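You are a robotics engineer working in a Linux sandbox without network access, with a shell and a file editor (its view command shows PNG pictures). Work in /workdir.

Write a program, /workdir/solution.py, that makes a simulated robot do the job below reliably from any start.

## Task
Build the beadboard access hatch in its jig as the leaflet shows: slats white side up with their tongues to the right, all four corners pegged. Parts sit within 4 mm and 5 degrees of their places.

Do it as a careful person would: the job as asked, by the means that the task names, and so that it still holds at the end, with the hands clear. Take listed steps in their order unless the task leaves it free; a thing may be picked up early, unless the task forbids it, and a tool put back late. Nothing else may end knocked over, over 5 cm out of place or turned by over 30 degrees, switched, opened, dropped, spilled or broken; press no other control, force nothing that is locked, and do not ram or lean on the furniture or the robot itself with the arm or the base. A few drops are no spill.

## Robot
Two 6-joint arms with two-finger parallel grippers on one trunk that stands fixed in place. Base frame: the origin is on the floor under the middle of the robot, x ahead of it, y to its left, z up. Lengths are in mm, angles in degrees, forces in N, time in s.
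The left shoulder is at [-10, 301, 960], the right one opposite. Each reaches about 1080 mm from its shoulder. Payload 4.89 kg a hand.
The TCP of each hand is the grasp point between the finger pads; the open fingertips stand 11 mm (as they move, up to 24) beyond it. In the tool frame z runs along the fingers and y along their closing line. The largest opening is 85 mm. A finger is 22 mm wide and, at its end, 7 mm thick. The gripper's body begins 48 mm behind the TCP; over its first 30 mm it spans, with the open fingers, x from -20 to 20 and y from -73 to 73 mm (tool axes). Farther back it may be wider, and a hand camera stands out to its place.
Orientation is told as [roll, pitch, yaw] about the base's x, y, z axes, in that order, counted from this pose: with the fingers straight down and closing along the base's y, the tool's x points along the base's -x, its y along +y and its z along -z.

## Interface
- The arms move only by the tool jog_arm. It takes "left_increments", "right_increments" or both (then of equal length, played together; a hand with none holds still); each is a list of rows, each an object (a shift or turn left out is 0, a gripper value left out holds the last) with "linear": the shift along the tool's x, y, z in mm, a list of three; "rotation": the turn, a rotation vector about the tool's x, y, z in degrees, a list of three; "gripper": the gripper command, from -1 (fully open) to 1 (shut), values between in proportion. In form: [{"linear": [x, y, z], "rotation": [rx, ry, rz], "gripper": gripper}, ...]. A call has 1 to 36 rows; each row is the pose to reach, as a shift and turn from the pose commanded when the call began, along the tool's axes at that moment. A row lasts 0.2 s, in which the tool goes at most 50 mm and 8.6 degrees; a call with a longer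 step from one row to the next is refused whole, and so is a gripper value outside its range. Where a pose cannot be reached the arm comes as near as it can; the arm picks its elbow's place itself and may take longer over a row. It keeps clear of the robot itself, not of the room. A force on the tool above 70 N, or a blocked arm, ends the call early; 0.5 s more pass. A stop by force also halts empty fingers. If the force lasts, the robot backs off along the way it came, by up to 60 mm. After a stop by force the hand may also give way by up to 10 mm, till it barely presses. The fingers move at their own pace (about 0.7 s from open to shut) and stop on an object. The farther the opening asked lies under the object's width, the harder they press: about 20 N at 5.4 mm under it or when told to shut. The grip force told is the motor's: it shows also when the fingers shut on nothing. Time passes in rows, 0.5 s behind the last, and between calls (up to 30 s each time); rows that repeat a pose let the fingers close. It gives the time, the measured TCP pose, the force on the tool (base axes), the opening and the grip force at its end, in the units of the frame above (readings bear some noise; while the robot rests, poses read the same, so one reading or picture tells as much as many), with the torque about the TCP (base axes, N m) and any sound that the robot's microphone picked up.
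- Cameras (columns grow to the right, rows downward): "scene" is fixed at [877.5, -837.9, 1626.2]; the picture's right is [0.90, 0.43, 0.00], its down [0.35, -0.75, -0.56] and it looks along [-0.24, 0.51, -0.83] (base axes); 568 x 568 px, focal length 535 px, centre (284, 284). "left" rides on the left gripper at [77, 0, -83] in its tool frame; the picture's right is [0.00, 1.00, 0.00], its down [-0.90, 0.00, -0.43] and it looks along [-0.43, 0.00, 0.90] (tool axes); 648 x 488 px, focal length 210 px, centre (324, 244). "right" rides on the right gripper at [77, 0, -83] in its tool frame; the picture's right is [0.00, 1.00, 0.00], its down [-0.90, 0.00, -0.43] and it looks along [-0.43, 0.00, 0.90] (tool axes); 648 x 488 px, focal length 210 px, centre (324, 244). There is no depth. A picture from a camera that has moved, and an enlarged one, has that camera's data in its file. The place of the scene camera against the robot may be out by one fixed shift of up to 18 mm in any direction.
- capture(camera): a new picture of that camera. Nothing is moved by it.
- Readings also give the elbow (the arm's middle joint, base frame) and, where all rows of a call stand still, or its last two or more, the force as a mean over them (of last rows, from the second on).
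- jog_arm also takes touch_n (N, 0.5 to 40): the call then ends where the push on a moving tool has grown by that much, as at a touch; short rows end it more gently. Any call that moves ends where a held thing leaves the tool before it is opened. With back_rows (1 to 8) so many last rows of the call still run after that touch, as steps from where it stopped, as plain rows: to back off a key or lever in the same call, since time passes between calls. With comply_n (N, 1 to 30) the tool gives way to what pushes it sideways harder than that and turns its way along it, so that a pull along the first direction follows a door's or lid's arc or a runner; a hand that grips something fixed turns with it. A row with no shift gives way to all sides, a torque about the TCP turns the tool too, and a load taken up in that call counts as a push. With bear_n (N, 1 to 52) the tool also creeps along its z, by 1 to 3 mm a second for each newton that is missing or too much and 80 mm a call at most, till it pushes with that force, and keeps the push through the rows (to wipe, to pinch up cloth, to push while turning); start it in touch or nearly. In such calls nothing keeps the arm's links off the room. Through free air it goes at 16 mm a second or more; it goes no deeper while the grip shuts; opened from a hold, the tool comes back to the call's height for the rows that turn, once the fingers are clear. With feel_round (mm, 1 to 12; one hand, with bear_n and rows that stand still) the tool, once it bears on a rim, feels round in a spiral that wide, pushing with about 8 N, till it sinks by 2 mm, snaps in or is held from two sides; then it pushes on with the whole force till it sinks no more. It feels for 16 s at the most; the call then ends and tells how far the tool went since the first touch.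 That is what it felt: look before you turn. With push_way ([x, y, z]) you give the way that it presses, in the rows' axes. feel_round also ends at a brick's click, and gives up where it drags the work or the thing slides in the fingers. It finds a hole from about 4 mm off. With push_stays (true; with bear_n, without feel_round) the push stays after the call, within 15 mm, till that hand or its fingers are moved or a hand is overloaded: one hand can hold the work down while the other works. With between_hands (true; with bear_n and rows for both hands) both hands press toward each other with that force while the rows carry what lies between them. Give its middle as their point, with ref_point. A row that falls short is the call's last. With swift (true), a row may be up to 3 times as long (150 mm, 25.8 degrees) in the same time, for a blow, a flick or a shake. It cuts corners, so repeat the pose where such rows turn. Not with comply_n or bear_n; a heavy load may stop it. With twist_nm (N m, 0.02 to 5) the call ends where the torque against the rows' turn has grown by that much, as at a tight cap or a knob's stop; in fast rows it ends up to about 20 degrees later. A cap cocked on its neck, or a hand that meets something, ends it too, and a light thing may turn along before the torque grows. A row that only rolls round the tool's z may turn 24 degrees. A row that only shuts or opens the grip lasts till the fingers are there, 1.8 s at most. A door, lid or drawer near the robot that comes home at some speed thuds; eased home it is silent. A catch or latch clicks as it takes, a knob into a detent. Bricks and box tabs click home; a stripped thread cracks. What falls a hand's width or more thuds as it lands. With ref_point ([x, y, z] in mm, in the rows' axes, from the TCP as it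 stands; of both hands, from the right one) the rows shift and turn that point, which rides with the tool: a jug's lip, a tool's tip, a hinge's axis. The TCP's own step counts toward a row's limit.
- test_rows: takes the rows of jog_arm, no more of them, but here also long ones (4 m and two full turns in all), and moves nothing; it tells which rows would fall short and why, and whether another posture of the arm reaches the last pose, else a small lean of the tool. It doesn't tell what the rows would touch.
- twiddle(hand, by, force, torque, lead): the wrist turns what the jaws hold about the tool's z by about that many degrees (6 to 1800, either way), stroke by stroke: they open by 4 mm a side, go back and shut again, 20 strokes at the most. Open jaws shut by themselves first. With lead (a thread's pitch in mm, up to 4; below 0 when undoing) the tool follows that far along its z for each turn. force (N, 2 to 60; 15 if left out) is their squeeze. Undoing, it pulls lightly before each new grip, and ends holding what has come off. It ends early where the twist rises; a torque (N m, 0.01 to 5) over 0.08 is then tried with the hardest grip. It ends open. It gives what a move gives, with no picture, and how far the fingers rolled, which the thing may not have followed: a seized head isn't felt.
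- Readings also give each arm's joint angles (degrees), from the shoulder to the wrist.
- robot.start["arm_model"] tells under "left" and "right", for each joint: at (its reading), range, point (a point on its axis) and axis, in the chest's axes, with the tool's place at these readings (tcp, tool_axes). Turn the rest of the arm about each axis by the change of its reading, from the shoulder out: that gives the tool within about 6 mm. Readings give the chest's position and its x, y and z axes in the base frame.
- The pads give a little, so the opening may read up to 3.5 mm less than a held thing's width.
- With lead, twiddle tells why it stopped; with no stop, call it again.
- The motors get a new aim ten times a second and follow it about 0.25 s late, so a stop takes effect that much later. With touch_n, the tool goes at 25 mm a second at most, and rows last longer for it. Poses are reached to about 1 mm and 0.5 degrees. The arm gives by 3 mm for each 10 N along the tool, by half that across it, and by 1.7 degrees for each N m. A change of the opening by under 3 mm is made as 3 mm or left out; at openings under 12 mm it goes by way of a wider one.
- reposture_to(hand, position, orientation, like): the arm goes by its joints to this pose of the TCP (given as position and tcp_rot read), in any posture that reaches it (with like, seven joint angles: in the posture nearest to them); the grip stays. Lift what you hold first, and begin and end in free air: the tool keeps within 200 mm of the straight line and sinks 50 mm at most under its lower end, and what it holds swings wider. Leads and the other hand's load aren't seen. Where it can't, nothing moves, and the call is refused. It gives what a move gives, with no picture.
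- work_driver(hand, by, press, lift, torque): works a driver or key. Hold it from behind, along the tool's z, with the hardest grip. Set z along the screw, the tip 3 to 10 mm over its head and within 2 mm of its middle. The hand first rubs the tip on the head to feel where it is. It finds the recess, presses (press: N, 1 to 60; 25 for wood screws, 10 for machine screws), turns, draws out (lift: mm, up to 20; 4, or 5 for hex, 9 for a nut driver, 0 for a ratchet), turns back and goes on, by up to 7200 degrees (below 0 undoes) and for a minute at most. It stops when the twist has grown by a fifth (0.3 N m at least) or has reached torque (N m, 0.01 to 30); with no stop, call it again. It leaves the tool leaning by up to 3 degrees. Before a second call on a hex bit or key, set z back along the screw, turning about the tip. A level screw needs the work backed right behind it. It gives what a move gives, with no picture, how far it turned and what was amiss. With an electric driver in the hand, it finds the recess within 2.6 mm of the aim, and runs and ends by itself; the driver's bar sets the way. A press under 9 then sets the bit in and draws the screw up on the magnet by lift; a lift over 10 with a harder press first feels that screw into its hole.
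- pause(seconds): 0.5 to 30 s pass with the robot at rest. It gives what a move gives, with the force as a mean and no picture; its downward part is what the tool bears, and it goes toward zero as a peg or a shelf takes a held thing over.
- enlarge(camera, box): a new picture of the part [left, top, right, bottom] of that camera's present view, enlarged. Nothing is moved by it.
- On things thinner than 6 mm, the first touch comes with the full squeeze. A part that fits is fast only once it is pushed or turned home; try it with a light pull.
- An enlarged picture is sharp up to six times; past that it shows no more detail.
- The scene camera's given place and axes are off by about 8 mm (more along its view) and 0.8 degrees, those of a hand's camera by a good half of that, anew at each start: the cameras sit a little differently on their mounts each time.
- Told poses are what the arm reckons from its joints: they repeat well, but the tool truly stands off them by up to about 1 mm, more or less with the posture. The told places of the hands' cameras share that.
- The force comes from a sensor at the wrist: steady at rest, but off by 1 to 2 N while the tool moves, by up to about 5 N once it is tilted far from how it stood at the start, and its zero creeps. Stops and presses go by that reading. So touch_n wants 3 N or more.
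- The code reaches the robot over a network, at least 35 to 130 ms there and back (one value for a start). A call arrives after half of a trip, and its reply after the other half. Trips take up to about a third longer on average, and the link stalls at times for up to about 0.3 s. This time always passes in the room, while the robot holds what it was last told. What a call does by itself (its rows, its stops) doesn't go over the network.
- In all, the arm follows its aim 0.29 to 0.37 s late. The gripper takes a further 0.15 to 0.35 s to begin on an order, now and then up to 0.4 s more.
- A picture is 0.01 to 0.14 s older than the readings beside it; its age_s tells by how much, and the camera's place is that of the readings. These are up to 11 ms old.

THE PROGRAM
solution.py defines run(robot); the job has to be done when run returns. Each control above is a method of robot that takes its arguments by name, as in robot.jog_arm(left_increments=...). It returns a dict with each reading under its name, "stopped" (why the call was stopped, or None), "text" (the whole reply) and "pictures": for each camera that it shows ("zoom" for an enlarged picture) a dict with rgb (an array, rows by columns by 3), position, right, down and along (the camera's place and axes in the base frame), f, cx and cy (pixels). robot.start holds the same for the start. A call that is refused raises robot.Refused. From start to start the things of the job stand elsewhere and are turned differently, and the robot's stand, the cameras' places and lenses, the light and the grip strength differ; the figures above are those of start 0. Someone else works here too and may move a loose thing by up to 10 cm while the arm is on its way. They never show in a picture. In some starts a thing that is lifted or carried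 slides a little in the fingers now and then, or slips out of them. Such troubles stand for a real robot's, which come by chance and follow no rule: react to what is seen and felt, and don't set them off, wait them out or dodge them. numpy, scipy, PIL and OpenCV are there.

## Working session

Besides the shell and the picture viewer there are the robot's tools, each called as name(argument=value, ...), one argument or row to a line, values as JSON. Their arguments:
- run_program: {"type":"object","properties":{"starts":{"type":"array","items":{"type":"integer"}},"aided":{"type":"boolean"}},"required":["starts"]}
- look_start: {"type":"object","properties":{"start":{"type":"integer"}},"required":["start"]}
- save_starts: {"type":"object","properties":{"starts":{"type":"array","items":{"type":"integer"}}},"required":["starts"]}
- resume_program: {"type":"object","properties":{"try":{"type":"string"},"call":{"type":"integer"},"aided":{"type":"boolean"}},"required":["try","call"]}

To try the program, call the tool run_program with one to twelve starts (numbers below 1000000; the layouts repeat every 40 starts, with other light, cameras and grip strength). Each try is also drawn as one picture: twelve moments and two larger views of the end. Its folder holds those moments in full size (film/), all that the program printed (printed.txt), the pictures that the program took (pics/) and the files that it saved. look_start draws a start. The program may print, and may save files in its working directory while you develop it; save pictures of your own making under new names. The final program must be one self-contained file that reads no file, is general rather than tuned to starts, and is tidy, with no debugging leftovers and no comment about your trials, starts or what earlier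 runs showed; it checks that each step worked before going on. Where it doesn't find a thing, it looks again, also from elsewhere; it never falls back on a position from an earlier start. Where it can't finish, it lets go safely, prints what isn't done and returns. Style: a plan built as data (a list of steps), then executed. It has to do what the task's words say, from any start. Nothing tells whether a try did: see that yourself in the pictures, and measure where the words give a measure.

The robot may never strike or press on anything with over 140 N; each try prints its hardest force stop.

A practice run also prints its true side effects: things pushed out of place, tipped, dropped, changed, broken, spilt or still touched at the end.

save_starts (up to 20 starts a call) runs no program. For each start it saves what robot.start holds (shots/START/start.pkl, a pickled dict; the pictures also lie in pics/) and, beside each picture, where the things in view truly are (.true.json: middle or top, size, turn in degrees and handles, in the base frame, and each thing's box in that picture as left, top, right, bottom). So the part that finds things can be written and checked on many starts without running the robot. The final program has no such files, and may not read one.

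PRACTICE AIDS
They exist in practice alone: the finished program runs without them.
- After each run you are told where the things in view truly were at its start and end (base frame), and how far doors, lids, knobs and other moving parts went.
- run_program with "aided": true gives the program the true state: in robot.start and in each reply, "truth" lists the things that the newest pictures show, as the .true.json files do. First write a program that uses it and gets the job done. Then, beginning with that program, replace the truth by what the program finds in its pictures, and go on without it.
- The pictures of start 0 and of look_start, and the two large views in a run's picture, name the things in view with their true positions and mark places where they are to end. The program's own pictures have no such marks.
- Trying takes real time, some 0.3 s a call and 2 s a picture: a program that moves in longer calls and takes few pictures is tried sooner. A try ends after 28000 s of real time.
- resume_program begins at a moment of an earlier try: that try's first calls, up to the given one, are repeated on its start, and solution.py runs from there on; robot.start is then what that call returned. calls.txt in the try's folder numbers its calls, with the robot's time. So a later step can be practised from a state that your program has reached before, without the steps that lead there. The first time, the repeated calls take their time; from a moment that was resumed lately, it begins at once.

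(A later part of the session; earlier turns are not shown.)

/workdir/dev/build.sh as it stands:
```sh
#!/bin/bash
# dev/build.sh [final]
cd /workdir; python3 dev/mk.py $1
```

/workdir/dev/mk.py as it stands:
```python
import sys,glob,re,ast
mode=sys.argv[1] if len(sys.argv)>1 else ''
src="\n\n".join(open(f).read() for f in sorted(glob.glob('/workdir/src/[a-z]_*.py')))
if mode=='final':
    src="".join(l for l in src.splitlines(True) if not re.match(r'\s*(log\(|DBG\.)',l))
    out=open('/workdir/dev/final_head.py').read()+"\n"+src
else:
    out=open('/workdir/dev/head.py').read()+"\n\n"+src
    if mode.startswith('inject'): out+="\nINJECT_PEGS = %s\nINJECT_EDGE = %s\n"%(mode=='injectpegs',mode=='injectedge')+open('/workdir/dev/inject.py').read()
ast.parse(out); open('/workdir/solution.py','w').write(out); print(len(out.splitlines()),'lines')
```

```bash
cd /workdir; for s in 212 215 219; do echo == $s; grep -v -E "shows|\[pic" runs/034_start$s/log.txt | grep -B3 -A4 -E "^  met" | cut -c1-235; done; echo; grep -v -E "shows|\[pic" runs/034_start220/log.txt | grep -B5 -A6 "not in the fingers" | cut -c1-200
```

```text
== 212
== slide the near rail into the left stile
  seen [('stile', -151.0, -76.0, -10.0, 180, 1), ('rail', -194.0, 88.0, -12.0, 179, 1), ('rail', -173.0, -10.0, -11.0, -178, 0)]
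  hover rail [-4.46  2.63 -0.17 -0.04 -0.05 -0.12] z -11.9 slope 0.7 0.98 1.23 (180, 0, 9) [-194.32   87.64  -11.72    0.31   -0.88  178.56]
  met 9.06 stopped in row 6 (right hand): the force on the tool changed by as much as was asked; the commanded pose now lies on the row's line, as far along as the tool got
  TROUBLE the fingers did not get down round the rail [-190.1    85.34   32.07] 54.40
  seen [('stile', -151.0, -77.0, -11.0, 180, 1), ('rail', -173.0, -10.0, -11.0, -178, 1), ('rail', -151.0, 57.0, -11.0, 177, 1)]
  hover rail [-0.41 -0.19 -0.6   0.79  0.56 -0.18] z -11.9 slope 0.3 0.98 1.23 (180, 0, 9) [-150.95   57.22  -11.3     1.     -1.69  176.81]
  grip 44.80 33.70 [-0.21 -0.32  0.51] [-0.12 -0.15 -0.23 -0.1  -0.1   0.09]
== 215
== slide the far rail into the left stile
  seen [('stile', -175.0, -81.0, -11.0, -175, 1), ('rail', -174.0, 79.0, -12.0, -169, 1)]
  hover rail [ 0.12 -0.55  0.22 -0.97  0.97 -0.21] z -11.9 slope 0.3 0.98 1.23 (0, 0, 9) [-174.     78.99  -12.1    -1.13   -1.15 -169.26]
  met 8.16 stopped in row 6 (right hand): the force on the tool changed by as much as was asked; the commanded pose now lies on the row's line, as far along as the tool got
  TROUBLE the fingers did not get down round the rail [-174.62   80.33   31.21] 54.40
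  seen [('stile', -175.0, -81.0, -11.0, -175, 1), ('rail', -230.0, 127.0, -16.0, -168, 2), ('stile', 211.0, 37.0, 19.0, 102, 9), ('stile', 156.0, 98.0, 11.0, 179, 16)]
  seen [('stile', -175.0, -81.0, -12.0, -175, 1), ('rail', -230.0, 126.0, -12.0, -168, 1)]
  seen [('stile', -176.0, -81.0, -11.0, -175, 1), ('rail', -230.0, 126.0, -12.0, -167, 0)]
--
  TROUBLE the hand was stopped on its way: stopped in row 5 (right hand): the held thing left the tool; the commanded pose is now the measured one [ 318.33 -155.41   64.61] 35.30
  seen [('slat', 434.0, -133.0, 0.0, -178, 2), ('slat', 449.0, -79.0, -1.0, -180, 1), ('slat', 449.0, -3.0, -1.0, -178, 1), ('slat', 392.0, 109.0, -0.0, -176, 2)]
  hover slat [-1.22 -0.43 -1.72  1.23  1.37 -0.14] z -1.7 slope 0.4 1.00 1.25 (0, 0, 5) [ 434.4  -133.27    0.06   -1.52    1.88 -178.01]
  met 6.18 stopped in row 6 (right hand): the force on the tool changed by as much as was asked; the commanded pose now lies on the row's line, as far along as the tool got
  drawing 0 91.83 [  0.77 -23.99] -1.04 [-0.42  0.28  1.7 ]
    pressed -1.04 [-1.06 -0.07  4.  ]
    drawn [  0.84 -23.39  -1.04] [-0.92  1.91  2.9 ] None
  TROUBLE the fingers did not get down round the slat [ 436.48 -156.78   64.91] 46.40
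== 219
== lay the left stile into the jig
  seen [('stile', -87.0, -186.0, -12.0, -174, 1), ('stile', -227.0, -89.0, -12.0, -9, 2), ('rail', -175.0, -12.0, -12.0, -180, 0), ('rail', -172.0, 117.0, -11.0, 16, 2)]
  hover stile [-0.27 -0.3  -0.47 -1.02 -0.09 -0.18] z -12.1 slope 0.4 1.00 1.25 (0, 0, 9) [ -86.63 -185.78  -11.63    0.64   -2.06 -173.51]
  met 9.54 stopped in row 5 (right hand): the force on the tool changed by as much as was asked; the commanded pose now lies on the row's line, as far along as the tool got
  TROUBLE the fingers did not get down round the stile [ -86.16 -185.53   32.37] 54.30
  seen [('stile', -143.0, -198.0, -12.0, -174, 1), ('rail', -174.0, -12.0, -12.0, -180, 1), ('stile', -227.0, -89.0, -11.0, -9, 1), ('rail', -172.0, 117.0, -12.0, 16, 2)]
  hover stile [ 0.01 -0.79 -0.47 -1.22 -0.22 -0.2 ] z -12.1 slope 0.3 1.00 1.25 (0, 0, 9) [-142.78 -198.04  -11.58    0.71   -2.12 -173.67]
  grip 44.70 20.50 [0.21 0.13 0.48] [-0.34 -0.05  0.49 -0.1   0.   -0.04]

  hover slat [-1.26  0.64 -1.34 -0.26  1.22  0.28] z -1.5 slope 1.1 1.00 1.25 (0, 0, 9) [448.16 -83.08  -0.16   1.08   1.91 179.66]
  grip 47.20 21.00 [ 0.66  0.57 -0.01] [-0.03  0.03 -0.09  0.    0.    0.3 ]
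  in hand [-0.39  0.23 -0.37  0.2   0.25 -0.2 ] 0 gap 47.20
  in hand [ 0.22 -0.28 -0.17  0.17 -0.28 -0.16] 0 gap 47.20
  lowered [-0.04  0.27  8.75] 0.01 [-0.14  0.57  3.3 ] [-0.05  0.09 -0.03]
  TROUBLE the slat is not in the fingers as it should be [238.21   0.06  32.59] 36.80
  seen [('slat', 245.0, 1.0, -0.0, 90, 0)]
  hover slat [-0.71  0.44  0.38 -0.01 -0.41  0.09] z 0.3 slope 0.3 0.96 1.21 (0, 0, 9) [245.18   0.83  -0.12  -0.5    0.04  90.46]
  grip 47.20 20.70 [0.72 0.84 0.12] [ 0.4  -0.18  0.08 -0.   -0.1  -0.  ]
  in hand [-0.25 -0.53 -0.47  0.28 -0.22 -0.07] 0 gap 47.20
  in hand [-0.12  0.09  0.26  0.14  0.06 -0.03] 0 gap 47.20
  lowered [0.31 0.18 0.15] -0.04 [ 0.78 -0.35  0.8 ] [0.06 0.14 0.  ]
```

```bash
cd /workdir && dev/build.sh final && python3 dev/lint.py; grep -n "log(\|DBG" solution.py; python3 -m py_compile solution.py && wc solution.py && diff -r src /tmp/src_034 && echo same
```

```text
1830 lines
unused in anywhere {'y'}
unused def run
unused in facing {'reach'}
longest line 129 over 130: 0
793:    return np.log((colours[..., 0] + 8) / (colours[..., 1] + 8))
 1830 11259 89961 solution.py
same
```

```bash
cd /workdir && cat dev/build.sh && sed -n 1,420p solution.py
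```

```text
#!/bin/bash
# dev/build.sh [final]
cd /workdir; python3 dev/mk.py $1
"""Builds the beadboard access hatch in its jig.

The right arm does the work, and its camera finds and checks everything; the left arm only moves out of the way.
PLAN, at the end, lists the steps.
"""
import copy
import itertools
from collections import namedtuple

import cv2
import numpy as np
from numpy.lib.stride_tricks import sliding_window_view
from scipy.spatial.transform import Rotation

# ---------------------------------------------------------------- geometry
# A pose is a 4 x 4 matrix; lengths are in mm and angles in degrees.

FINGERS_DOWN = np.diag([-1.0, 1.0, -1.0, 1.0])


def shift(x=0.0, y=0.0, z=0.0):
    T = np.eye(4)
    T[:3, 3] = x, y, z
    return T


def turn(x=0.0, y=0.0, z=0.0):
    """The pose turned by a rotation vector."""
    T = np.eye(4)
    T[:3, :3] = cv2.Rodrigues(np.radians([x, y, z]).astype(float))[0]
    return T


def nudge(six):
    return shift(*six[:3]) @ turn(*six[3:])


def inverse(T):
    return np.linalg.inv(T)


def apply(T, points):
    return np.asarray(points, float) @ T[:3, :3].T + T[:3, 3]


def rotation_of(T):
    return Rotation.from_matrix(T[:3, :3]).as_rotvec(degrees=True)


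def apart(A, B):
    """Distance and angle between two poses."""
    D = inverse(A) @ B
    return np.linalg.norm(D[:3, 3]), np.linalg.norm(rotation_of(D))


def heading(T):
    return np.degrees(np.arctan2(T[1, 0] - T[0, 1], T[0, 0] + T[1, 1]))


def slope(T):
    return np.degrees(np.arccos(min(1.0, abs(T[2, 2]))))


def roll(T):
    """How far a pose is turned about its own x axis out of level."""
    return np.degrees(np.arctan2(T[2, 1], T[2, 2]))


def on_edge(T):
    return abs(T[2, 1]) > 0.85


def levelled(T):
    return shift(*T[:3, 3]) @ turn(z=heading(T))


def raised(T, height):
    return shift(z=height) @ T


def at_height(T, z):
    return raised(T, z - T[2, 3])


def hand_at(x, y, z, yaw=0.0, lean=0.0):
    """A tool pose; at yaw 0 the camera is on the -x side, and a positive lean lifts it."""
    return shift(x, y, z) @ turn(z=yaw) @ turn(y=lean) @ FINGERS_DOWN


def box_corners(x, y, z):
    return np.array([[a, b, c] for a in x for b in y for c in z], float)


# ---------------------------------------------------------------- the arm

class Trouble(Exception):
    """A step did not work out."""


class Missed(Trouble):
    """The fingers did not get hold of a thing."""


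class Jammed(Trouble):
    """The jig did not take a board."""


def tip_length(gap):
    """How far the fingertips stand beyond the TCP at this opening."""
    return np.interp(gap, [0, 15, 30, 47, 55, 65, 85], [24.1, 24.5, 23.7, 21.7, 20.3, 17.9, 11.2])


class Arm:
    """One arm. Its poses and forces are told in `frame`, which is at first the base frame."""

    def __init__(self, robot, side):
        self.robot, self.side = robot, side
        self.model = robot.start["arm_model"][side]
        self.frame = np.eye(4)
        self.chest = shift(*robot.start["chest position"])
        self.chest[:3, :3] = np.transpose(robot.start["chest axes"])
        self.read(robot.start)
        self.aim, self.readings = self.pose, 1

    def work_in(self, frame):
        """Goes over to another frame, given in the present one."""
        self.frame = self.frame @ frame
        self.chest, self.pose, self.aim = (inverse(frame) @ T for T in (self.chest, self.pose, self.aim))

    def read(self, reply):
        side = self.side
        pose = shift(*reply[side + "_position"])
        pose[:3, :3] = Rotation.from_euler("xyz", reply[side + "_tcp_rot"], degrees=True).as_matrix()
        self.pose = inverse(self.frame) @ pose @ FINGERS_DOWN
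        self.gap, self.stopped = reply[side + "_finger_gap"], reply["stopped"]

    def forward(self, joints):
        """The tool's pose at these joint angles, and its Jacobian."""
        T, lines = self.chest, []
        for angle, point, axis in zip(joints - self.model["at"], self.model["point"], self.model["axis"]):
            lines.append((apply(T, point), T[:3, :3] @ axis))
            T = T @ shift(*point) @ turn(*np.multiply(axis, angle)) @ shift(*np.negative(point))
        tool = shift(*self.model["tcp"])
        tool[:3, :3] = np.transpose(self.model["tool_axes"])
        T = T @ tool
        points, axes = np.array(lines).transpose(1, 0, 2)
        return T, np.hstack([np.radians(np.cross(axes, T[:3, 3] - points)), axes]).T

    def reaches(self, target):
        """Whether the arm gets there with a bent elbow, an unfolded wrist and its joints well within their ranges."""
        joints = np.array(self.model["at"], float)
        for _ in range(40):
            T, J = self.forward(joints)
            miss = np.r_[target[:3, 3] - T[:3, 3], rotation_of(target @ inverse(T))]
            if np.abs(miss).max() < 0.3:
                break
            step = np.linalg.solve(J.T @ J + 0.002 * np.eye(len(joints)), J.T @ miss)
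            joints += step * min(1.0, 25 / np.abs(step).max())
            joints[3] = max(joints[3], 8.0)
        else:
            return False
        joints[-1] = (joints[-1] + 180) % 360 - 180
        low, high = np.transpose(self.model["range"])
        inside = (joints > low + 6) & (joints < high - 6) | (low == high)
        return bool(inside.all() and joints[3] > 16 and joints[4] < 238 and 30 < joints[5] < 150)

    def yaw_of(self, T):
        """The tool's yaw, counted so that the wrist does not pass its end stop."""
        x, y = T[:2, 3] - apply(self.chest, self.model["point"][0])[:2]
        middle = np.degrees(np.arctan2(y, x) - np.arcsin(min(1.0, 134 / np.hypot(x, y))))
        return (heading(T @ FINGERS_DOWN) - middle + 180) % 360 - 180 + middle

    def between(self, A, B, pace):
        """Poses on the straight way from A to B, at most `pace` mm and 8 degrees apart."""
        yaws = self.yaw_of(A), self.yaw_of(B)
        leans = [turn(z=-yaw) @ shift(*-T[:3, 3]) @ T for yaw, T in zip(yaws, (A, B))]
        lean = rotation_of(inverse(leans[0]) @ leans[1])
        way = B[:3, 3] - A[:3, 3]
        count = int(max(np.linalg.norm(way) / pace, (abs(yaws[1] - yaws[0]) + np.linalg.norm(lean)) / 8)) + 1
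        return [shift(*A[:3, 3] + s * way) @ turn(z=yaws[0] + s * (yaws[1] - yaws[0])) @ leans[0] @ turn(*s * lean)
                for s in np.arange(1, count + 1) / count]

    def jog(self, poses, gap=None, **options):
        """One call through these poses; tells whether it ran to its end.

        Rows count from the commanded pose, which the readings show only roughly, so it is tracked as `aim`.
        """
        rows = []
        for T in poses:
            step = inverse(self.aim) @ T
            rows.append({"linear": step[:3, 3].tolist(), "rotation": rotation_of(step).tolist()})
            if gap is not None:
                rows[-1]["gripper"] = float(np.clip(1 - gap / 42.5, -1, 1))
        self.read(self.robot.jog_arm(**{self.side + "_increments": rows}, **options))
        start, self.aim = self.aim, poses[-1]
        if self.stopped and "touch_n" in options:
            way = (self.aim - start)[:3, 3]
            self.aim = shift(*way * (way @ (self.pose - self.aim)[:3, 3]) / (way @ way + 1e-9)) @ self.aim
            self.readings = min(self.readings, 2)
        distance, angle = apart(self.pose, self.aim)
        astray = distance > 1.5 or angle > 0.9 if self.stopped else distance > 8 or angle > 4
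        if astray or "bear_n" in options or self.stopped and "touch_n" not in options:
            self.aim, self.readings = self.pose, 1
        return not self.stopped

    def move(self, *targets, pace=45.0, gap=None, **options):
        """Goes straight from target to target; tells whether it arrived without a stop."""
        poses = [self.aim]
        for target in targets:
            poses += self.between(poses[-1], target, pace)
        poses = poses[1:] + poses[-1:]
        while len(poses) > 36:
            if not self.jog(poses[:30], gap, **options):
                return False
            poses = poses[30:]
        return self.jog(poses, gap, **options)

    def fly(self, *targets, **options):
        """A move through free air, after which the reading also corrects the tracked aim."""
        if not self.move(*targets, **options):
            raise Trouble("the hand was stopped on its way: " + str(self.stopped))
        self.readings = min(self.readings + 1, 6)
        miss = inverse(self.aim) @ self.pose
        self.aim = self.aim @ nudge(np.r_[miss[:3, 3], rotation_of(miss)] / self.readings)

    def touches(self, target, force=4.0, pace=2.0):
        """Goes slowly and straight toward the target; tells whether it met something first."""
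        return not self.move(target, pace=pace, touch_n=force)

    def line_up(self, target, exact=(1,), free=(1, 0, 0), offsets=(0.0, 0.8, -0.8, 1.6)):
        """Goes to the target. As the arm moves in small jumps, it tries places along the `free` way
        till the `exact` coordinates are right."""
        for offset in offsets:
            self.fly(shift(*np.multiply(free, offset)) @ target)
            if np.linalg.norm((self.pose - target)[exact, 3]) < 0.4 * len(exact) ** 0.7:
                break
        if np.linalg.norm((self.pose - target)[exact, 3]) > 4:
            raise Trouble("the arm does not reach the place")

    def open_to(self, gap):
        return self.jog([self.aim] * 3, gap)


# ---------------------------------------------------------------- pictures

BRIGHT = np.array([1.0, 1.0, 1.0]) / 3
BLUE = np.array([-1.0, 0.0, 1.0])
RED = np.array([1.5, -2.0, 0.0])
GAMMA = 2.2
CAMERA_ON_TOOL = np.array([77.0, 0.0, -83.0])


class View:
    """A picture of the hand's camera, with the camera's pose and what the fingers hide."""

    def __init__(self, picture, tool, gap, frame=np.eye(4), mount=np.eye(4)):
        self.rgb = np.asarray(picture["rgb"], np.float32)
        self.light = self.rgb ** GAMMA
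        self.f, self.centre = picture["f"], np.array([picture["cx"], picture["cy"]])
        self.told = shift(*apply(tool, CAMERA_ON_TOOL))
        self.told[:3, :3] = frame[:3, :3].T @ np.transpose([picture["right"], picture["down"], picture["along"]])
        self.tool, self.camera = tool, self.told @ mount
        self.clear = np.ones(self.rgb.shape[:2], np.float32)
        self.clear[[0, -1], :] = self.clear[:, [0, -1]] = 0
        tip, half = tip_length(gap), gap / 2
        for side in (-1, 1):
            pad = box_corners((-12, 12.5), (side * (half - 1), side * (half + 10)), (tip - 40, tip + 1))
            knuckle = box_corners((-14, 15), (side * (half - 1), side * (half + 27)), (tip - 50, tip - 33))
            root = box_corners((-20, 21), (side * 3, side * 76), (-68, -62))
            self.hide(apply(tool, pad))
            self.hide(apply(tool, np.vstack([knuckle, root])))
        self.hide(apply(tool, box_corners((-20, 20), (-76, 76), (-68, -50))))

    def hide(self, corners):
        hull = cv2.convexHull(np.round(self.project(corners)).clip(-9999, 9999).astype(np.int32))
        cv2.fillConvexPoly(self.clear, hull, 0.0)

    def without(self, boxes):
        """The same view with what these boxes cover left out."""
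        view = copy.copy(self)
        view.clear = self.clear.copy()
        for corners in boxes:
            view.hide(corners)
        return view

    def project(self, points, camera=None):
        camera = self.camera if camera is None else camera
        q = (np.asarray(points, float) - camera[:3, 3]) @ camera[:3, :3]
        return q[..., :2] / np.maximum(q[..., 2:], 1e-3) * self.f + self.centre

    def on_level(self, pixel, z):
        """Where the ray of a pixel meets the height z."""
        ray = self.camera[:3, :3] @ np.r_[(np.asarray(pixel) - self.centre) / self.f, 1.0]
        return self.camera[:3, 3] + ray * (z - self.camera[2, 3]) / min(ray[2], -0.05)

    def frames(self, points):
        """Whether all these points lie within the picture."""
        pixels = self.project(points)
        return bool(((pixels > 0) & (pixels < self.clear.shape[::-1])).all())

    def read(self, layer, pixels):
        grid = (pixels - 0.5).clip(-9, 9999).astype(np.float32)
        grid = grid.reshape(-1, pixels.shape[-2], 2)
        values = cv2.remap(layer, grid[..., 0], grid[..., 1], cv2.INTER_LINEAR)
        return values.reshape(pixels.shape[:-1] + layer.shape[2:])

    def colours(self, points):
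        """The colours at these points, and which of them are in sight."""
        pixels = self.project(points)
        return self.read(self.rgb, pixels), self.read(self.clear, pixels) > 0.99


class Outline:
    """Points along a thing's edges, each with the colour that drops across it outward."""

    def __init__(self):
        self.rows = []

    def line(self, a, b, profile, colour=BRIGHT, spacing=4.0):
        """An edge with the thing on its left; the outermost (offset, z) of the profile is what shows."""
        a, b = np.array(a, float), np.array(b, float)
        length = np.linalg.norm(b - a)
        along = (b - a) / length
        out = np.array([along[1], -along[0]])
        profile = (list(profile) * 3)[:3]
        for s in np.linspace(2.5, length - 2.5, max(2, int(length / spacing))):
            choices = [[*a + along * s + out * offset, z] for offset, z in profile]
            self.rows.append((choices, [*along, 0], [*out, 0], colour, False))
        return self

    def polygon(self, corners, profile, colour=BRIGHT, spacing=4.0):
        for a, b in zip(corners, corners[1:] + corners[:1]):
            self.line(a, b, profile, colour, spacing)
        return self

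    def hole(self, centre, radius, colour=BRIGHT, count=16):
        for angle in np.linspace(0, 2 * np.pi, count, endpoint=False):
            out = -np.array([np.cos(angle), np.sin(angle), 0])
            self.rows.append(([centre - radius * out] * 3, [-out[1], out[0], 0], out, colour, True))
        return self

    def done(self):
        self.choices, self.along, self.out, self.colour, self.small = (np.array(c) for c in zip(*self.rows))
        return self

    def facing(self, view, pose, reach):
        """The edge points as the view has them: place on the thing, outward direction in the picture, colour."""
        pixels = view.project(apply(pose, self.choices))
        along = view.project(apply(pose, self.choices[:, 0] + self.along)) - pixels[:, 0]
        out = view.project(apply(pose, self.choices[:, 0] + self.out)) - pixels[:, 0]
        normal = along[:, ::-1] * [1, -1] / (np.linalg.norm(along, axis=1, keepdims=True) + 1e-9)
        normal *= np.sign((normal * out).sum(1, keepdims=True))
        outermost = np.einsum("nkc,nc->nk", pixels, normal).argmax(1)
        use = ~self.small | (reach <= 3.0)
        return self.choices[np.arange(len(normal)), outermost][use], normal[use], self.colour[use]


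class Silhouette:
    """The outer edge of a thing made of convex bodies, each given by its corners; it serves as an Outline."""

    def __init__(self, bodies, colour, count, margin=0.0):
        self.bodies, self.colour = bodies, colour
        self.count, self.margin = count, margin  # points on each body; their least distance from another, as a share

    def hulls(self, view, pose):
        for points in self.bodies:
            pixels = view.project(apply(pose, points)).astype(np.float32)
            order = cv2.convexHull(pixels, returnPoints=False)[:, 0]
            yield points[order], pixels[order]

    def facing(self, view, pose, reach):
        hulls, places, normals = list(self.hulls(view, pose)), [], []
        for points, pixels in hulls:
            sides = np.roll(pixels, -1, 0) - pixels
            lengths = np.linalg.norm(sides, axis=1) + 1e-6
            way = np.r_[0, np.cumsum(lengths)]
            at = np.linspace(0, way[-1], self.count, endpoint=False)
            k = np.searchsorted(way, at, "right") - 1
            part = ((at - way[k]) / lengths[k])[:, None]
            others = [other for _, other in hulls if other is not pixels]
            free = [all(cv2.pointPolygonTest(other, pixel, True) < 0.01 - self.margin * way[-1] for other in others)
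                    for pixel in (pixels[k] + part * sides[k]).tolist()]
            places.append((points[k] + part * (np.roll(points, -1, 0) - points)[k])[free])
            normals.append((sides[k, ::-1] * [1, -1] / lengths[k, None])[free])
        places = np.vstack(places)
        return places, np.vstack(normals), np.tile(self.colour, (len(places), 1))


def edges_near(view, outline, pose, reach):
    """Looks across the outline for its edges, up to `reach` mm either way.

    Gives the points on the thing, the directions, the pixels found, the strengths and the pixels per mm.
    """
    points, normal, colour = outline.facing(view, pose, reach)
    scale = view.f / max(40.0, (inverse(view.camera) @ pose)[2, 3])
    span = int(2 * max(1.5, reach * scale))
    width = min(max(2, span // 2), 8)
    span += width + 1
    offsets = np.arange(-span, span + 1) / 2
    pixels = view.project(apply(pose, points))
    across = pixels[:, None] + offsets[None, :, None] * normal[:, None]
    clear = sliding_window_view(view.read(view.clear, across), 2 * width + 1, axis=1).min(2) > 0.99
    seen = clear[:, np.abs(offsets[width:-width]) <= 1].all(1)
    points, normal, colour, pixels, across, clear = (a[seen] for a in (points, normal, colour, pixels, across, clear))
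    if not len(points):
        return points, normal, pixels, np.zeros(0), scale
    beside = normal[:, None, ::-1] * [1, -1]
    linear = reach <= 3 and colour.min() > 0  # in linear light, blur does not move a bright thing's edge
    colours = sum(view.read(view.light if linear else view.rgb, across + s * beside) for s in (-1, 0, 1)) / 3
    if linear:
        colours /= GAMMA * (colours.mean((1, 2), keepdims=True) + 200) ** (1 - 1 / GAMMA)
    levels = np.einsum("nkc,nc->nk", colours, colour)
    kernel = np.sign(np.arange(width, -width - 1, -1)) / width
    drop = sliding_window_view(levels, len(kernel), axis=1) @ kernel * clear
    offsets = offsets[width:-width]
    best = (drop * np.exp(-0.5 * (offsets / offsets[-1]) ** 2)).argmax(1).clip(1, len(offsets) - 2)
    rows = np.arange(len(best))
    before, peak, after = (drop[rows, best + k] for k in (-1, 0, 1))
    fine = ((before - after) / np.minimum(before - 2 * peak + after, -1e-6) / 4).clip(-0.5, 0.5)
    return points, normal, pixels + (offsets[best] + fine)[:, None] * normal, peak, scale
```

```bash
cd /workdir && sed -n 420,900p solution.py
```

```text
    return points, normal, pixels + (offsets[best] + fine)[:, None] * normal, peak, scale


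def fit(outline, views, place, spread, reaches, mount=None):
    """Fits numbers, each expected within its `spread` of zero, so that the outline lies on the pictures' edges.

    `place` makes the thing's pose from the numbers and `mount` the camera's seat, if that is sought too.
    Gives the numbers and the share of the edge points in sight that lie on an edge.
    """
    spread = np.array(spread, float)
    numbers, support = np.zeros(len(spread)), 0.0
    for reach in reaches:
        found = [edges_near(view, outline, place(numbers), reach) for view in views]
        strengths = np.concatenate([f[3] for f in found])
        if len(strengths) < 12:
            return numbers, 0.0
        usual = max(8.0, np.percentile(strengths, 70))
        weights = (strengths / (0.5 * usual)).clip(0, 1)

        def misses(values):
            pose, parts = place(values), []
            for view, (points, normal, pixels, _, _) in zip(views, found):
                camera = view.told @ mount(values) if mount else None
                parts.append(((view.project(apply(pose, points), camera) - pixels) * normal).sum(1))
            return np.concatenate(parts)

        tolerance = max(0.3, 0.2 * reach * found[0][4])
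        for widen in (3.0, 1.5, 1.0, 1.0):
            miss = misses(numbers)
            J = np.transpose([(misses(numbers + step) - miss) / 0.01 for step in 0.01 * np.eye(len(spread))])
            trust = weights / (1 + (miss / (widen * tolerance)) ** 2) ** 2 / (3 * tolerance) ** 2
            numbers -= np.linalg.solve(J.T @ (J * trust[:, None]) + np.diag(spread ** -2),
                                       J.T @ (trust * miss) + numbers / spread ** 2)
        if mount:
            for view in views:
                view.camera = view.told @ mount(numbers)
        near = np.abs(misses(numbers)) < max(0.7, 0.6 * found[0][4])
        support = np.mean(near & (strengths > max(5.0, 0.2 * usual)))
    return numbers, support


def refine(outline, views, pose, spread, reaches):
    """The pose with which the outline fits the pictures best, and how well it does."""
    numbers, support = fit(outline, views, lambda six: pose @ nudge(six), np.maximum(spread, 1e-3), reaches)
    return pose @ nudge(numbers), support


def best_places(view, layer, z, pattern, yaws, allowed, apart_by, count):
    """Slides and turns a pattern over one layer of a picture, laid out on the level z; gives the best poses.

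    The pattern makes a score from `mean(xs, ys)`, the layer's mean over a rectangle in the thing's frame.
    """
    height = view.camera[2, 3] - z
    cell, middle = max(1.5, height / 130), view.on_level(view.centre - [0, 0.25 * view.f], z)
    steps = np.arange(-1.5 * height, 1.5 * height, cell)
    grid = np.dstack([*np.meshgrid(steps, steps), np.zeros((len(steps),) * 2)])
    layer = np.dstack([layer * view.clear, view.clear]).astype(np.float32)
    peaks = []
    for yaw in yaws:
        points = apply(shift(*middle) @ turn(z=yaw), grid)
        flat = view.read(layer, view.project(points))

        def mean(xs, ys):
            size = [max(1, round((b - a) / cell)) for a, b in (xs, ys)]
            moved = np.float32([[1, 0, -np.mean(xs) / cell], [0, 1, -np.mean(ys) / cell]])
            sums = cv2.warpAffine(cv2.blur(flat, size), moved, flat.shape[1::-1])
            return np.where(sums[..., 1] > 0.25, sums[..., 0] / (sums[..., 1] + 1e-6), np.nan)

        score = np.nan_to_num(pattern(mean)) * allowed(points[..., 0], points[..., 1])
        score = score.astype(np.float32)
        tops = (score > 0) & (score == cv2.dilate(score, np.ones((11, 11))))
        peaks += [(value, yaw, point) for value, point in zip(score[tops], points[tops])]
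    poses = []
    for _, yaw, point in sorted(peaks, key=lambda peak: -peak[0])[:40 * len(yaws)]:
        if len(poses) < count and not any((np.abs(apply(inverse(T), point)[:2]) < apart_by).all() for T in poses):
            poses.append(shift(*point) @ turn(z=yaw))
    return poses


def anywhere(x, y):
    return np.ones(np.shape(x), bool)


def within(x, y, xs, ys):
    return (x > xs[0]) & (x < xs[1]) & (y > ys[0]) & (y < ys[1])


# ---------------------------------------------------------------- the things
# The jig's frame: the origin is on its floor at the middle of the left fence's inner face;
# x is the leaflet's right, y runs toward the leaflet.

BENCH, BATTEN_TOP, PLATE_TOP, FENCE_TOP, HATCH_TOP = -12.0, -2.0, 7.0, 10.0, 24.0
BENCH_EDGE = -232.0
FENCE_Y, FENCE_END, PLATE_X, PLATE_Y, BASE_END, BASE_Y = 110.5, 197.0, (46.3, 204.0), 63.7, 295.0, 128.0


def jig_outline():
    def chamfered(top):
        return [(0, top - 1), (-1, top), (0, 1)]

    outline = Outline()
    left, right = PLATE_X
    outline.polygon([(left, -PLATE_Y), (right, -PLATE_Y), (right, PLATE_Y), (left, PLATE_Y)], chamfered(PLATE_TOP), BLUE)
    for a, b in (((0, 8 - FENCE_Y), (0, FENCE_Y - 8)), ((FENCE_END, -FENCE_Y), (8, -FENCE_Y)),
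                 ((8, FENCE_Y), (FENCE_END, FENCE_Y))):
        outline.line(a, b, chamfered(FENCE_TOP), BLUE)
    for a, b in ((2 - BASE_Y, -FENCE_Y), (FENCE_Y, BASE_Y - 2)):
        outline.line((FENCE_END, a), (FENCE_END, b), chamfered(FENCE_TOP), BLUE, 2.0)
    rim = [(FENCE_END + 8, -BASE_Y), (BASE_END, -BASE_Y), (BASE_END, BASE_Y), (FENCE_END + 8, BASE_Y)]
    for a, b in zip(rim, rim[1:]):
        outline.line(a, b, [(0, -1), (-1, 0), (0, -11)], -BLUE)
    for centre in box_corners((-9.6, 185.0), (-119.0, 119.0), (10.3,)):
        outline.hole(centre, 3.35, BLUE)
    return outline.done()


JIG = jig_outline()


class Shape:
    """A kind of board. Its frame: the origin under its middle, x along it, the groove or tongue at -y."""

    def __init__(self, name, size, outline, marks, clear_mark, grip_height, bodies=()):
        self.name, self.size, self.outline = name, size, outline.done()
        self.silhouette = Silhouette(bodies, BRIGHT, 110) if bodies else None  # for when its sides are bright, too
        self.marks, self.clear_mark = np.array(marks, float), clear_mark
        self.grip_height = grip_height

    def box(self, pose, margin=0.0):
        x, y, z = self.size
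        return apply(pose, box_corners((-x / 2 - margin, x / 2 + margin), (-y / 2 - margin, y / 2 + margin),
                                       (0, z + margin)))

    def middle(self, pose):
        return apply(pose, (0, 0, self.size[2] / 2))

    def width(self, pose):
        """Its width between the fingers: a board that stands on edge is held by its faces."""
        return self.size[2 if on_edge(pose) else 1]

    def rolled(self, pose, angle):
        """The pose turned about the board's long axis."""
        return pose @ shift(z=self.size[2] / 2) @ turn(x=angle) @ shift(z=-self.size[2] / 2)

    def marked(self, view, pose, slack=0.0):
        """How much darker the thing's holes or bead lines, sought within `slack`, are than the places opposite."""
        contrasts = [0.0]
        for aside in np.arange(-slack, slack + 0.1, 0.5):
            (dark, seen), (light, also) = (view.colours(apply(pose @ shift(y=aside), self.marks[:, k])) for k in (0, 1))
            if (seen & also).any():
                contrasts.append(1 - dark[seen & also].sum() / light[seen & also].sum())
        return max(contrasts)

    def brightness(self, view, pose, xs, ys, share=50):
        """A percentile of the brightness at a grid of places level with the thing's top; nan if none is in sight."""
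        colours, seen = view.colours(apply(pose, box_corners(xs, ys, self.size[2:])))
        return np.percentile(colours[seen].mean(1), share) if seen.any() else np.nan

    def beside(self, view, pose):
        """The brightness beyond each of the two long edges."""
        xs = np.linspace(-0.35, 0.35, 12) * self.size[0]
        return [self.brightness(view, pose, xs, (28 * side, 33 * side)) for side in (-1, 1)]

    def shows(self, view, pose, support):
        """Whether a fit is to be believed. Where part of the outline is missing, marks and a bright face make up for it."""
        half = self.size[0] / 2
        face, glare = (self.brightness(view, pose, np.linspace(-0.7, 0.7, 12) * half, (-4, 4, 12), share) for share in (15, 85))
        ends = [self.brightness(view, pose, (end * (half + 7), end * (half + 12)), range(-15, 16, 6)) for end in (-1, 1)]
        marks = min(self.marked(view, pose, 2.0) / self.clear_mark, 1.0)
        if self.silhouette and slope(pose) < 45 and marks < 0.5:
            return False
        stands_out = face > 1.45 * np.fmin(*self.beside(view, pose)) and (marks == 1 or face > 1.15 * np.fmax(*ends))
        likely = support + marks / 10 > 0.9 or support + marks / 4 > 0.85 and stands_out
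        return support > 0.9 or likely and face > 0.65 * glare and view.frames(self.box(pose, -6.0))


def stile_shape():
    outline = Outline().polygon([(-110, -22.5), (110, -22.5), (110, 22.5), (-110, 22.5)], [(0, 24)])
    holes = [(x, -9.5, 24) for x in (-91.5, 91.5)]
    for hole in holes:
        outline.hole(np.array(hole), 4.2)
    bodies = [box_corners((-110, 110), (-22.5, 22.5), (0, 24))]
    return Shape("stile", (220, 45, 24), outline, [(hole, np.add(hole, (0, 19, 0))) for hole in holes], 0.45, 13.0, bodies)


def rail_shape():
    body, tenon = [(0, 24)], [(0, 17)]
    outline = Outline().line((-80, -22.5), (80, -22.5), body).line((80, 22.5), (-80, 22.5), body)
    outline.line((80, -14.5), (105, -14.5), tenon).line((105, 22.5), (80, 22.5), tenon)
    outline.line((-105, -14.5), (-80, -14.5), tenon).line((-80, 22.5), (-105, 22.5), tenon)
    tip = [(0, 16), (-1, 17)]
    outline.line((106, -14.5), (106, 22.5), tip, spacing=3.0).line((-106, 22.5), (-106, -14.5), tip, spacing=3.0)
    outline.line((80, -22.5), (80, -14.5), body).line((-80, -14.5), (-80, -22.5), body)
    holes = [(x, 4, 17) for x in (-93, 93)]
    for hole in holes:
        outline.hole(np.array(hole), 4.3)
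    bodies = [box_corners((-80, 80), (-22.5, 22.5), (0, 24)), box_corners((-106, 106), (-14.5, 22.4), (7, 17))]
    return Shape("rail", (212, 45, 24), outline, [(hole, np.add(hole, (0, -12, 0))) for hole in holes], 0.45, 13.0, bodies)


def slat_shape():
    end = [(0, 10)]
    outline = Outline().line((-72.5, -23.5), (72.5, -23.5), [(0, 6.3), (-5.8, 10)])
    outline.line((72.5, 23.5), (-72.5, 23.5), [(0, 9.2), (-0.8, 10)])
    outline.line((72.5, -17), (72.5, 23), end, spacing=2.0).line((-72.5, 23), (-72.5, -17), end, spacing=2.0)
    beads = [((x, -y, 10), (x, y, 10)) for x in range(-60, 61, 6) for y in (9.5, 15.5, 18.5)]
    return Shape("slat", (145, 47, 10), outline, beads, 0.1, 1.5)


def block_shape():
    outline = Outline().polygon([(-85, -15), (85, -15), (85, 15), (-85, 15)], [(0, 17)])
    screws = [((x, 0, 17), (x, 10, 17)) for x in (-76, 76)]
    return Shape("peg block", (170, 30, 17), outline, screws, 0.3, 0.0)


STILE, RAIL, SLAT, BLOCK = stile_shape(), rail_shape(), slat_shape(), block_shape()
HOLE = Outline().hole(np.zeros(3), 4.2, count=40).done()


def like(shape):
    """The shapes that this one could be taken for, itself among them."""
    return [STILE, RAIL] if shape in (STILE, RAIL) else [shape]


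def rings(*sections):
    angles = np.linspace(0, 2 * np.pi, 32, endpoint=False)
    return np.array([[r * np.cos(a), r * np.sin(a), z] for r, z in sections for a in angles])


class Peg(Silhouette):
    """A peg. Its frame: the origin in the middle of its head, z from the tip to the head."""
    name, tip, top = "peg", -26.0, 8.0
    head, shank = rings((7.5, -4), (7.5, 4), (5.5, top)), rings((4, -4), (4, tip + 1.5), (2.8, tip))

    def __init__(self):
        super().__init__((self.head, self.shank), RED, 36, 0.02)

    def box(self, pose, margin=0.0):
        side = (-7.5 - margin, 7.5 + margin)
        return apply(pose, box_corners(side, side, (self.tip - margin, self.top + margin)))

    def overlap(self, view, blob, pose):
        """How well the silhouette covers a patch of the picture, from 0 to 1."""
        drawn = np.zeros(blob.shape, np.uint8)
        for _, pixels in self.hulls(view, pose):
            cv2.fillConvexPoly(drawn, np.round(pixels - 0.5).clip(-9999, 9999).astype(np.int32), 1)
        drawn = (drawn > 0) & (view.clear > 0)
        return (drawn & blob).sum() / max(1, (drawn | blob).sum())


PEG = Peg()


# ---------------------------------------------------------------- finding things in a picture

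def jig_in(view, z):
    """The jig's pose, told by its blue plate and fences with the brown floor between them."""
    def pattern(mean):
        blue = [mean((-70, 70), (-55, 55)), mean((-140, -126), (-120, 120)),
                mean((-125, 70), (-126, -111)), mean((-125, 70), (111, 126))]
        floor = [mean((-118, -85), (-100, 100)), mean((-110, 70), (-104, -70)),
                 mean((-110, 70), (70, 104)), mean((90, 160), (-120, 120))]
        return np.mean(blue, 0) + np.min(blue, 0) - np.mean(floor, 0) - np.max(floor, 0)

    layer = (view.rgb @ BLUE / (view.rgb @ BRIGHT + 20)).clip(-0.4, 0.4)
    found = [refine(JIG, [view], pose @ shift(x=-125), (15, 15, 10, 0.5, 0.5, 4), (16, 10, 6, 4))
             for pose in best_places(view, layer, z, pattern, range(0, 360, 6), anywhere, (60, 60), 3)]
    pose, support = max(found, key=lambda f: f[1], default=(None, 0.0))
    return levelled(pose) if support > 0.55 else None


Reading = namedtuple("Reading", "shape pose support merit")


def read_board(view, shapes, rough, spread=(8, 5, 3, 3, 3, 5), reaches=(9, 5, 3, 2)):
    """Which of these shapes lies about there, and which way round; None if none does.

    A middling fit is begun anew from poses shifted, raised and tilted from it, as long as that betters it.
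    """
    def read_from(start):
        found = []
        for shape, yaw in itertools.product(shapes, (0, 180)):
            for outline in filter(None, (shape.outline, shape.silhouette)):
                if outline is shape.outline and shape.silhouette and slope(start) > 45:
                    continue
                pose, support = refine(outline, [view], start @ turn(z=yaw), spread, reaches)
                marks = shape.marked(view, pose, 2.0) / shape.clear_mark
                found.append((support + marks - yaw / 4000, Reading(shape, pose, support, support + min(marks, 1.0) / 4)))
                if support > 0.85:
                    break
        return max(found, key=lambda f: f[0])[1]

    best = read_from(rough)
    for _ in range(4):
        shape, pose, support, merit = best
        if not 0.15 < support < 0.9:
            break
        ray = (pose - view.camera)[:3, 3] / (view.camera - pose)[2, 3]
        starts = [start for way in (-1, 1) for start in (pose @ shift(x=14 * way), pose @ turn(y=9 * way),
                                                         shape.rolled(pose, 15 * way), shift(*10 * way * ray) @ pose)]
        if shape.silhouette:
            starts += [shape.rolled(shift(*-10 * ray) @ pose, angle) for angle in (-90, 90)]
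        other = max(map(read_from, starts), key=lambda reading: reading.merit)
        if other.merit < merit + 0.04:
            break
        best = other
    return best if best.shape.shows(view, best.pose, best.support) else None


def hole_pairs(view, z):
    """Rough poses of bars whose top is at about this height, told by two dark holes with bright wood between them."""
    scale = view.f / (view.camera[2, 3] - z)
    grey = cv2.GaussianBlur(view.rgb @ BRIGHT, (0, 0), 0.8) + 1
    closed = cv2.morphologyEx(grey, cv2.MORPH_CLOSE, np.ones((int(14 * scale) | 1,) * 2))
    _, _, stats, middles = cv2.connectedComponentsWithStats(((grey < 0.55 * closed) * view.clear).astype(np.uint8))
    holes = [view.on_level(middle + 0.5, z) for middle, (_, _, width, height, area) in zip(middles, stats)
             if 12 < area / scale ** 2 < 110 and area > 0.4 * max(width, height) ** 2]
    poses = []
    for a, b in itertools.permutations(holes, 2):
        if abs(np.linalg.norm(b - a) - 184) < 14:
            colours, seen = view.colours(a + np.linspace(0.1, 0.9, 30)[:, None] * (b - a))
            if seen.all() and np.percentile(colours.mean(1), 10) > 0.8 * np.percentile(colours.mean(1), 90):
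                poses.append(shift(*(a + b) / 2) @ turn(z=np.degrees(np.arctan2(*(b - a)[1::-1]))) @ shift(y=7))
    return poses


def boards_in(searches, shapes, allowed):
    """Readings of the boards of these like-sized shapes at allowed places; a search is a view and a level."""
    half, side, height = np.multiply(shapes[0].size, (0.5, 0.5, 1))

    def pattern(mean):
        inner = (5 - side, side - 5)
        board = np.min([mean((a * half, b * half), inner) for a, b in ((-0.95, -0.5), (-0.5, 0.5), (0.5, 0.95))], 0)
        sides = [mean((-half, half), ys) for ys in ((-side - 11, -side - 2), (side + 2, side + 11))]
        ends = [mean(xs, inner) for xs in ((-half - 16, -half - 2), (half + 2, half + 16))]
        return board - (2 * np.max(sides, 0) + np.sum(sides, 0) + 2 * np.fmax(*ends)) / 6

    readings, found = [], []
    for rank, (view, level) in enumerate(searches):
        layer = view.rgb.min(2) if SLAT in shapes else view.rgb @ BRIGHT
        roughs = best_places(view, layer, level + height, pattern, range(0, 180, 4), allowed, (half, 28), 7)
        if level == HATCH_TOP and STILE in shapes:
            roughs += [pose for pose in hole_pairs(view, level + height) if allowed(*pose[:2, 3])][:12]
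        for rough in roughs:
            reading = read_board(view, shapes, raised(rough, -height))
            if reading:
                readings.append(reading._replace(merit=reading.merit - 0.05 * rank))
    for reading in sorted(readings, key=lambda reading: -reading.merit):
        pixel = view.project(reading.pose[:3, 3])
        if allowed(*reading.pose[:2, 3]) and all(
                np.linalg.norm(view.on_level(pixel, other.pose[2, 3]) - other.pose[:3, 3]) > 25 for other in found):
            found.append(reading)
    return found


def taken_for(view, reading, shape, pose):
    """Whether a reading is but that of a known thing: its face covers no more of the picture than this does."""
    half = np.divide(reading.shape.size, 2)
    face = box_corners(np.linspace(-0.9, 0.9, 10) * half[0], np.linspace(-0.7, 0.7, 4) * half[1], reading.shape.size[2:])
    hull = cv2.convexHull(view.project(shape.box(pose, 1.0)).astype(np.float32))
    return np.mean([cv2.pointPolygonTest(hull, pixel, False) > 0
                    for pixel in view.project(apply(reading.pose, face)).tolist()]) > 0.7


def plausible(view, reading):
    """Whether a reading is neither of something past the bench's front edge nor of a bar's top taken for a slat."""
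    shape, pose = reading[:2]
    if shape is SLAT and pose[0, 3] < -40 and pose[2, 3] > BENCH + 15:
        return False
    return view.on_level(view.project(shape.middle(pose)), BENCH + shape.size[2])[1] > BENCH_EDGE


def redness(colours):
    return np.log((colours[..., 0] + 8) / (colours[..., 1] + 8))


def floor_redness(views, jig):
    """How red the jig's brown floor looks in this light; the pegs are redder."""
    points = apply(jig, box_corners(range(215, 290, 10), range(-110, 111, 10), (0,)))
    return np.median(np.concatenate([redness(colours[seen]) for colours, seen in (v.colours(points) for v in views)]))


def peg_patches(view, floor):
    """Patches of the pegs' colour and size, as (mask, middle pixel)."""
    red = redness(cv2.GaussianBlur(view.rgb, (0, 0), max(0.8, view.f / 500))) > floor + 0.07
    count, labels, stats, middles = cv2.connectedComponentsWithStats((red * view.clear).astype(np.uint8))
    patches = []
    for k in range(1, count):
        depth = apply(inverse(view.camera), view.on_level(middles[k], 5.0))[2]
        if 45 < stats[k, cv2.CC_STAT_AREA] * (depth / view.f) ** 2 < 900:
            patches.append((labels == k, middles[k] + 0.5))
    return patches


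def meeting_point(views, pixels):
    """The point nearest to the rays of these pixels."""
    A, b = np.zeros((3, 3)), np.zeros(3)
    for view, pixel in zip(views, pixels):
        ray = view.on_level(pixel, 0.0) - view.camera[:3, 3]
        across = np.eye(3) - np.outer(ray, ray) / (ray @ ray)
        A, b = A + across, b + across @ view.camera[:3, 3]
    return np.linalg.solve(A, b)


def read_peg(views, near, floor):
    """The pose of the peg that these close views show near a point, or None."""
    patches = [min(peg_patches(view, floor), key=lambda p: np.linalg.norm(p[1] - view.project(near)), default=None)
               for view in views]
    if any(patch is None for patch in patches):
        return None
    middle = meeting_point(views, [pixel for _, pixel in patches])

    def overlap(pose):
        return np.mean([PEG.overlap(view, mask, pose) for view, (mask, _) in zip(views, patches)])

    attitudes = [(0, 0), (0, 180), *((yaw, tilt) for tilt in (25, 55, 85, 120) for yaw in range(0, 360, 24))]
    guesses = [shift(*middle) @ turn(z=yaw) @ turn(y=tilt) @ shift(z=4) for yaw, tilt in attitudes]
    fits = [refine(PEG, views, guess, (5, 5, 5, 25, 25, 0), (5, 4, 3, 2, 1.2))[0]
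            for guess in sorted(guesses, key=overlap)[-4:]]
    pose = max(fits, key=lambda pose: overlap(pose) - 0.05 * (pose[2, 2] < -0.5))
    if overlap(pose) < 0.6:
        return None
    pose = raised(pose, max(0.0, BENCH - apply(pose, PEG.head)[:, 2].min()))
    return shift(*pose[:3, 3]) if pose[2, 2] > np.cos(np.radians(18)) else pose


# ---------------------------------------------------------------- room for the hand

def hand_points(gap):
    """Points on the fingers, gripper, camera and wrist, in the tool's frame."""
    tip, half = tip_length(gap), gap / 2
    fingers = [box_corners(np.linspace(-11, 11, 5), side * np.array([half, half + thick]), (tip - up,))
               for side in (-1, 1) for up, thick in ((0, 7.3), (6, 11.7), (10, 13.3), (17, 13.3), (26, 13.3))]
    knuckles = box_corners((-14, 0, 14), np.linspace(-half - 27, half + 27, 8), (tip - 38,))
    body = box_corners((-38, 0, 38), (-62, -30, 0, 30, 62), (-65, -110))
    camera = CAMERA_ON_TOOL + box_corners((-24, 0, 24), (-24, 0, 24), (-24, 12))
    wrist = box_corners((-60, 0, 60), (-60, 0, 60), (-190, -280))
    return np.vstack([*fingers, knuckles, body, camera, wrist])


def solid(xs, ys, zs, pose=np.eye(4)):
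    """An obstacle: a box, as the pose of its middle and its half sizes."""
    return pose @ shift(*np.mean([xs, ys, zs], 1)), np.diff([xs, ys, zs])[:, 0] / 2


def solid_of(shape, pose):
    corners = shape.box(np.eye(4))
    return solid(*np.transpose([corners.min(0), corners.max(0)]), pose)


LEAFLET = solid((-260, 300), (0, 200), (0, 330), shift(0, 137, BENCH) @ turn(x=-33))
FIXTURES = [
    solid((-900, 900), (-900, 900), (-99, BENCH)),
    solid((-18, BASE_END), (-BASE_Y, BASE_Y), (-99, 0)),
    solid(PLATE_X, (-PLATE_Y, PLATE_Y), (-99, PLATE_TOP)),
    solid((-18, 0), (-BASE_Y, BASE_Y), (-99, FENCE_TOP)),
    solid((-18, FENCE_END), (-BASE_Y, -FENCE_Y), (-99, FENCE_TOP)),
    solid((-18, FENCE_END), (FENCE_Y, BASE_Y), (-99, FENCE_TOP)),
    *(solid(xs, (-195, 115), (-99, BATTEN_TOP)) for xs in ((397, 413), (487, 503))),  # the rack for the slats
    solid((413, 487), (-48, -34), (-99, BATTEN_TOP - 1)),
    LEAFLET,
]


def distance_to(obstacles, points):
    """The least distance between the obstacles and these points; below zero, one is inside."""
    least = np.inf
    for pose, half in obstacles:
        beyond = np.abs((points - pose[:3, 3]) @ pose[:3, :3]) - half
        least = min(least, (np.linalg.norm(beyond.clip(0), axis=1) + beyond.max(1).clip(None, 0)).min())
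    return least


def clearance(tool, gap, obstacles):
    return distance_to(obstacles, apply(tool, hand_points(gap)))


Grip = namedtuple("Grip", "yaw along room")


def tool_on(shape, pose, grip):
```

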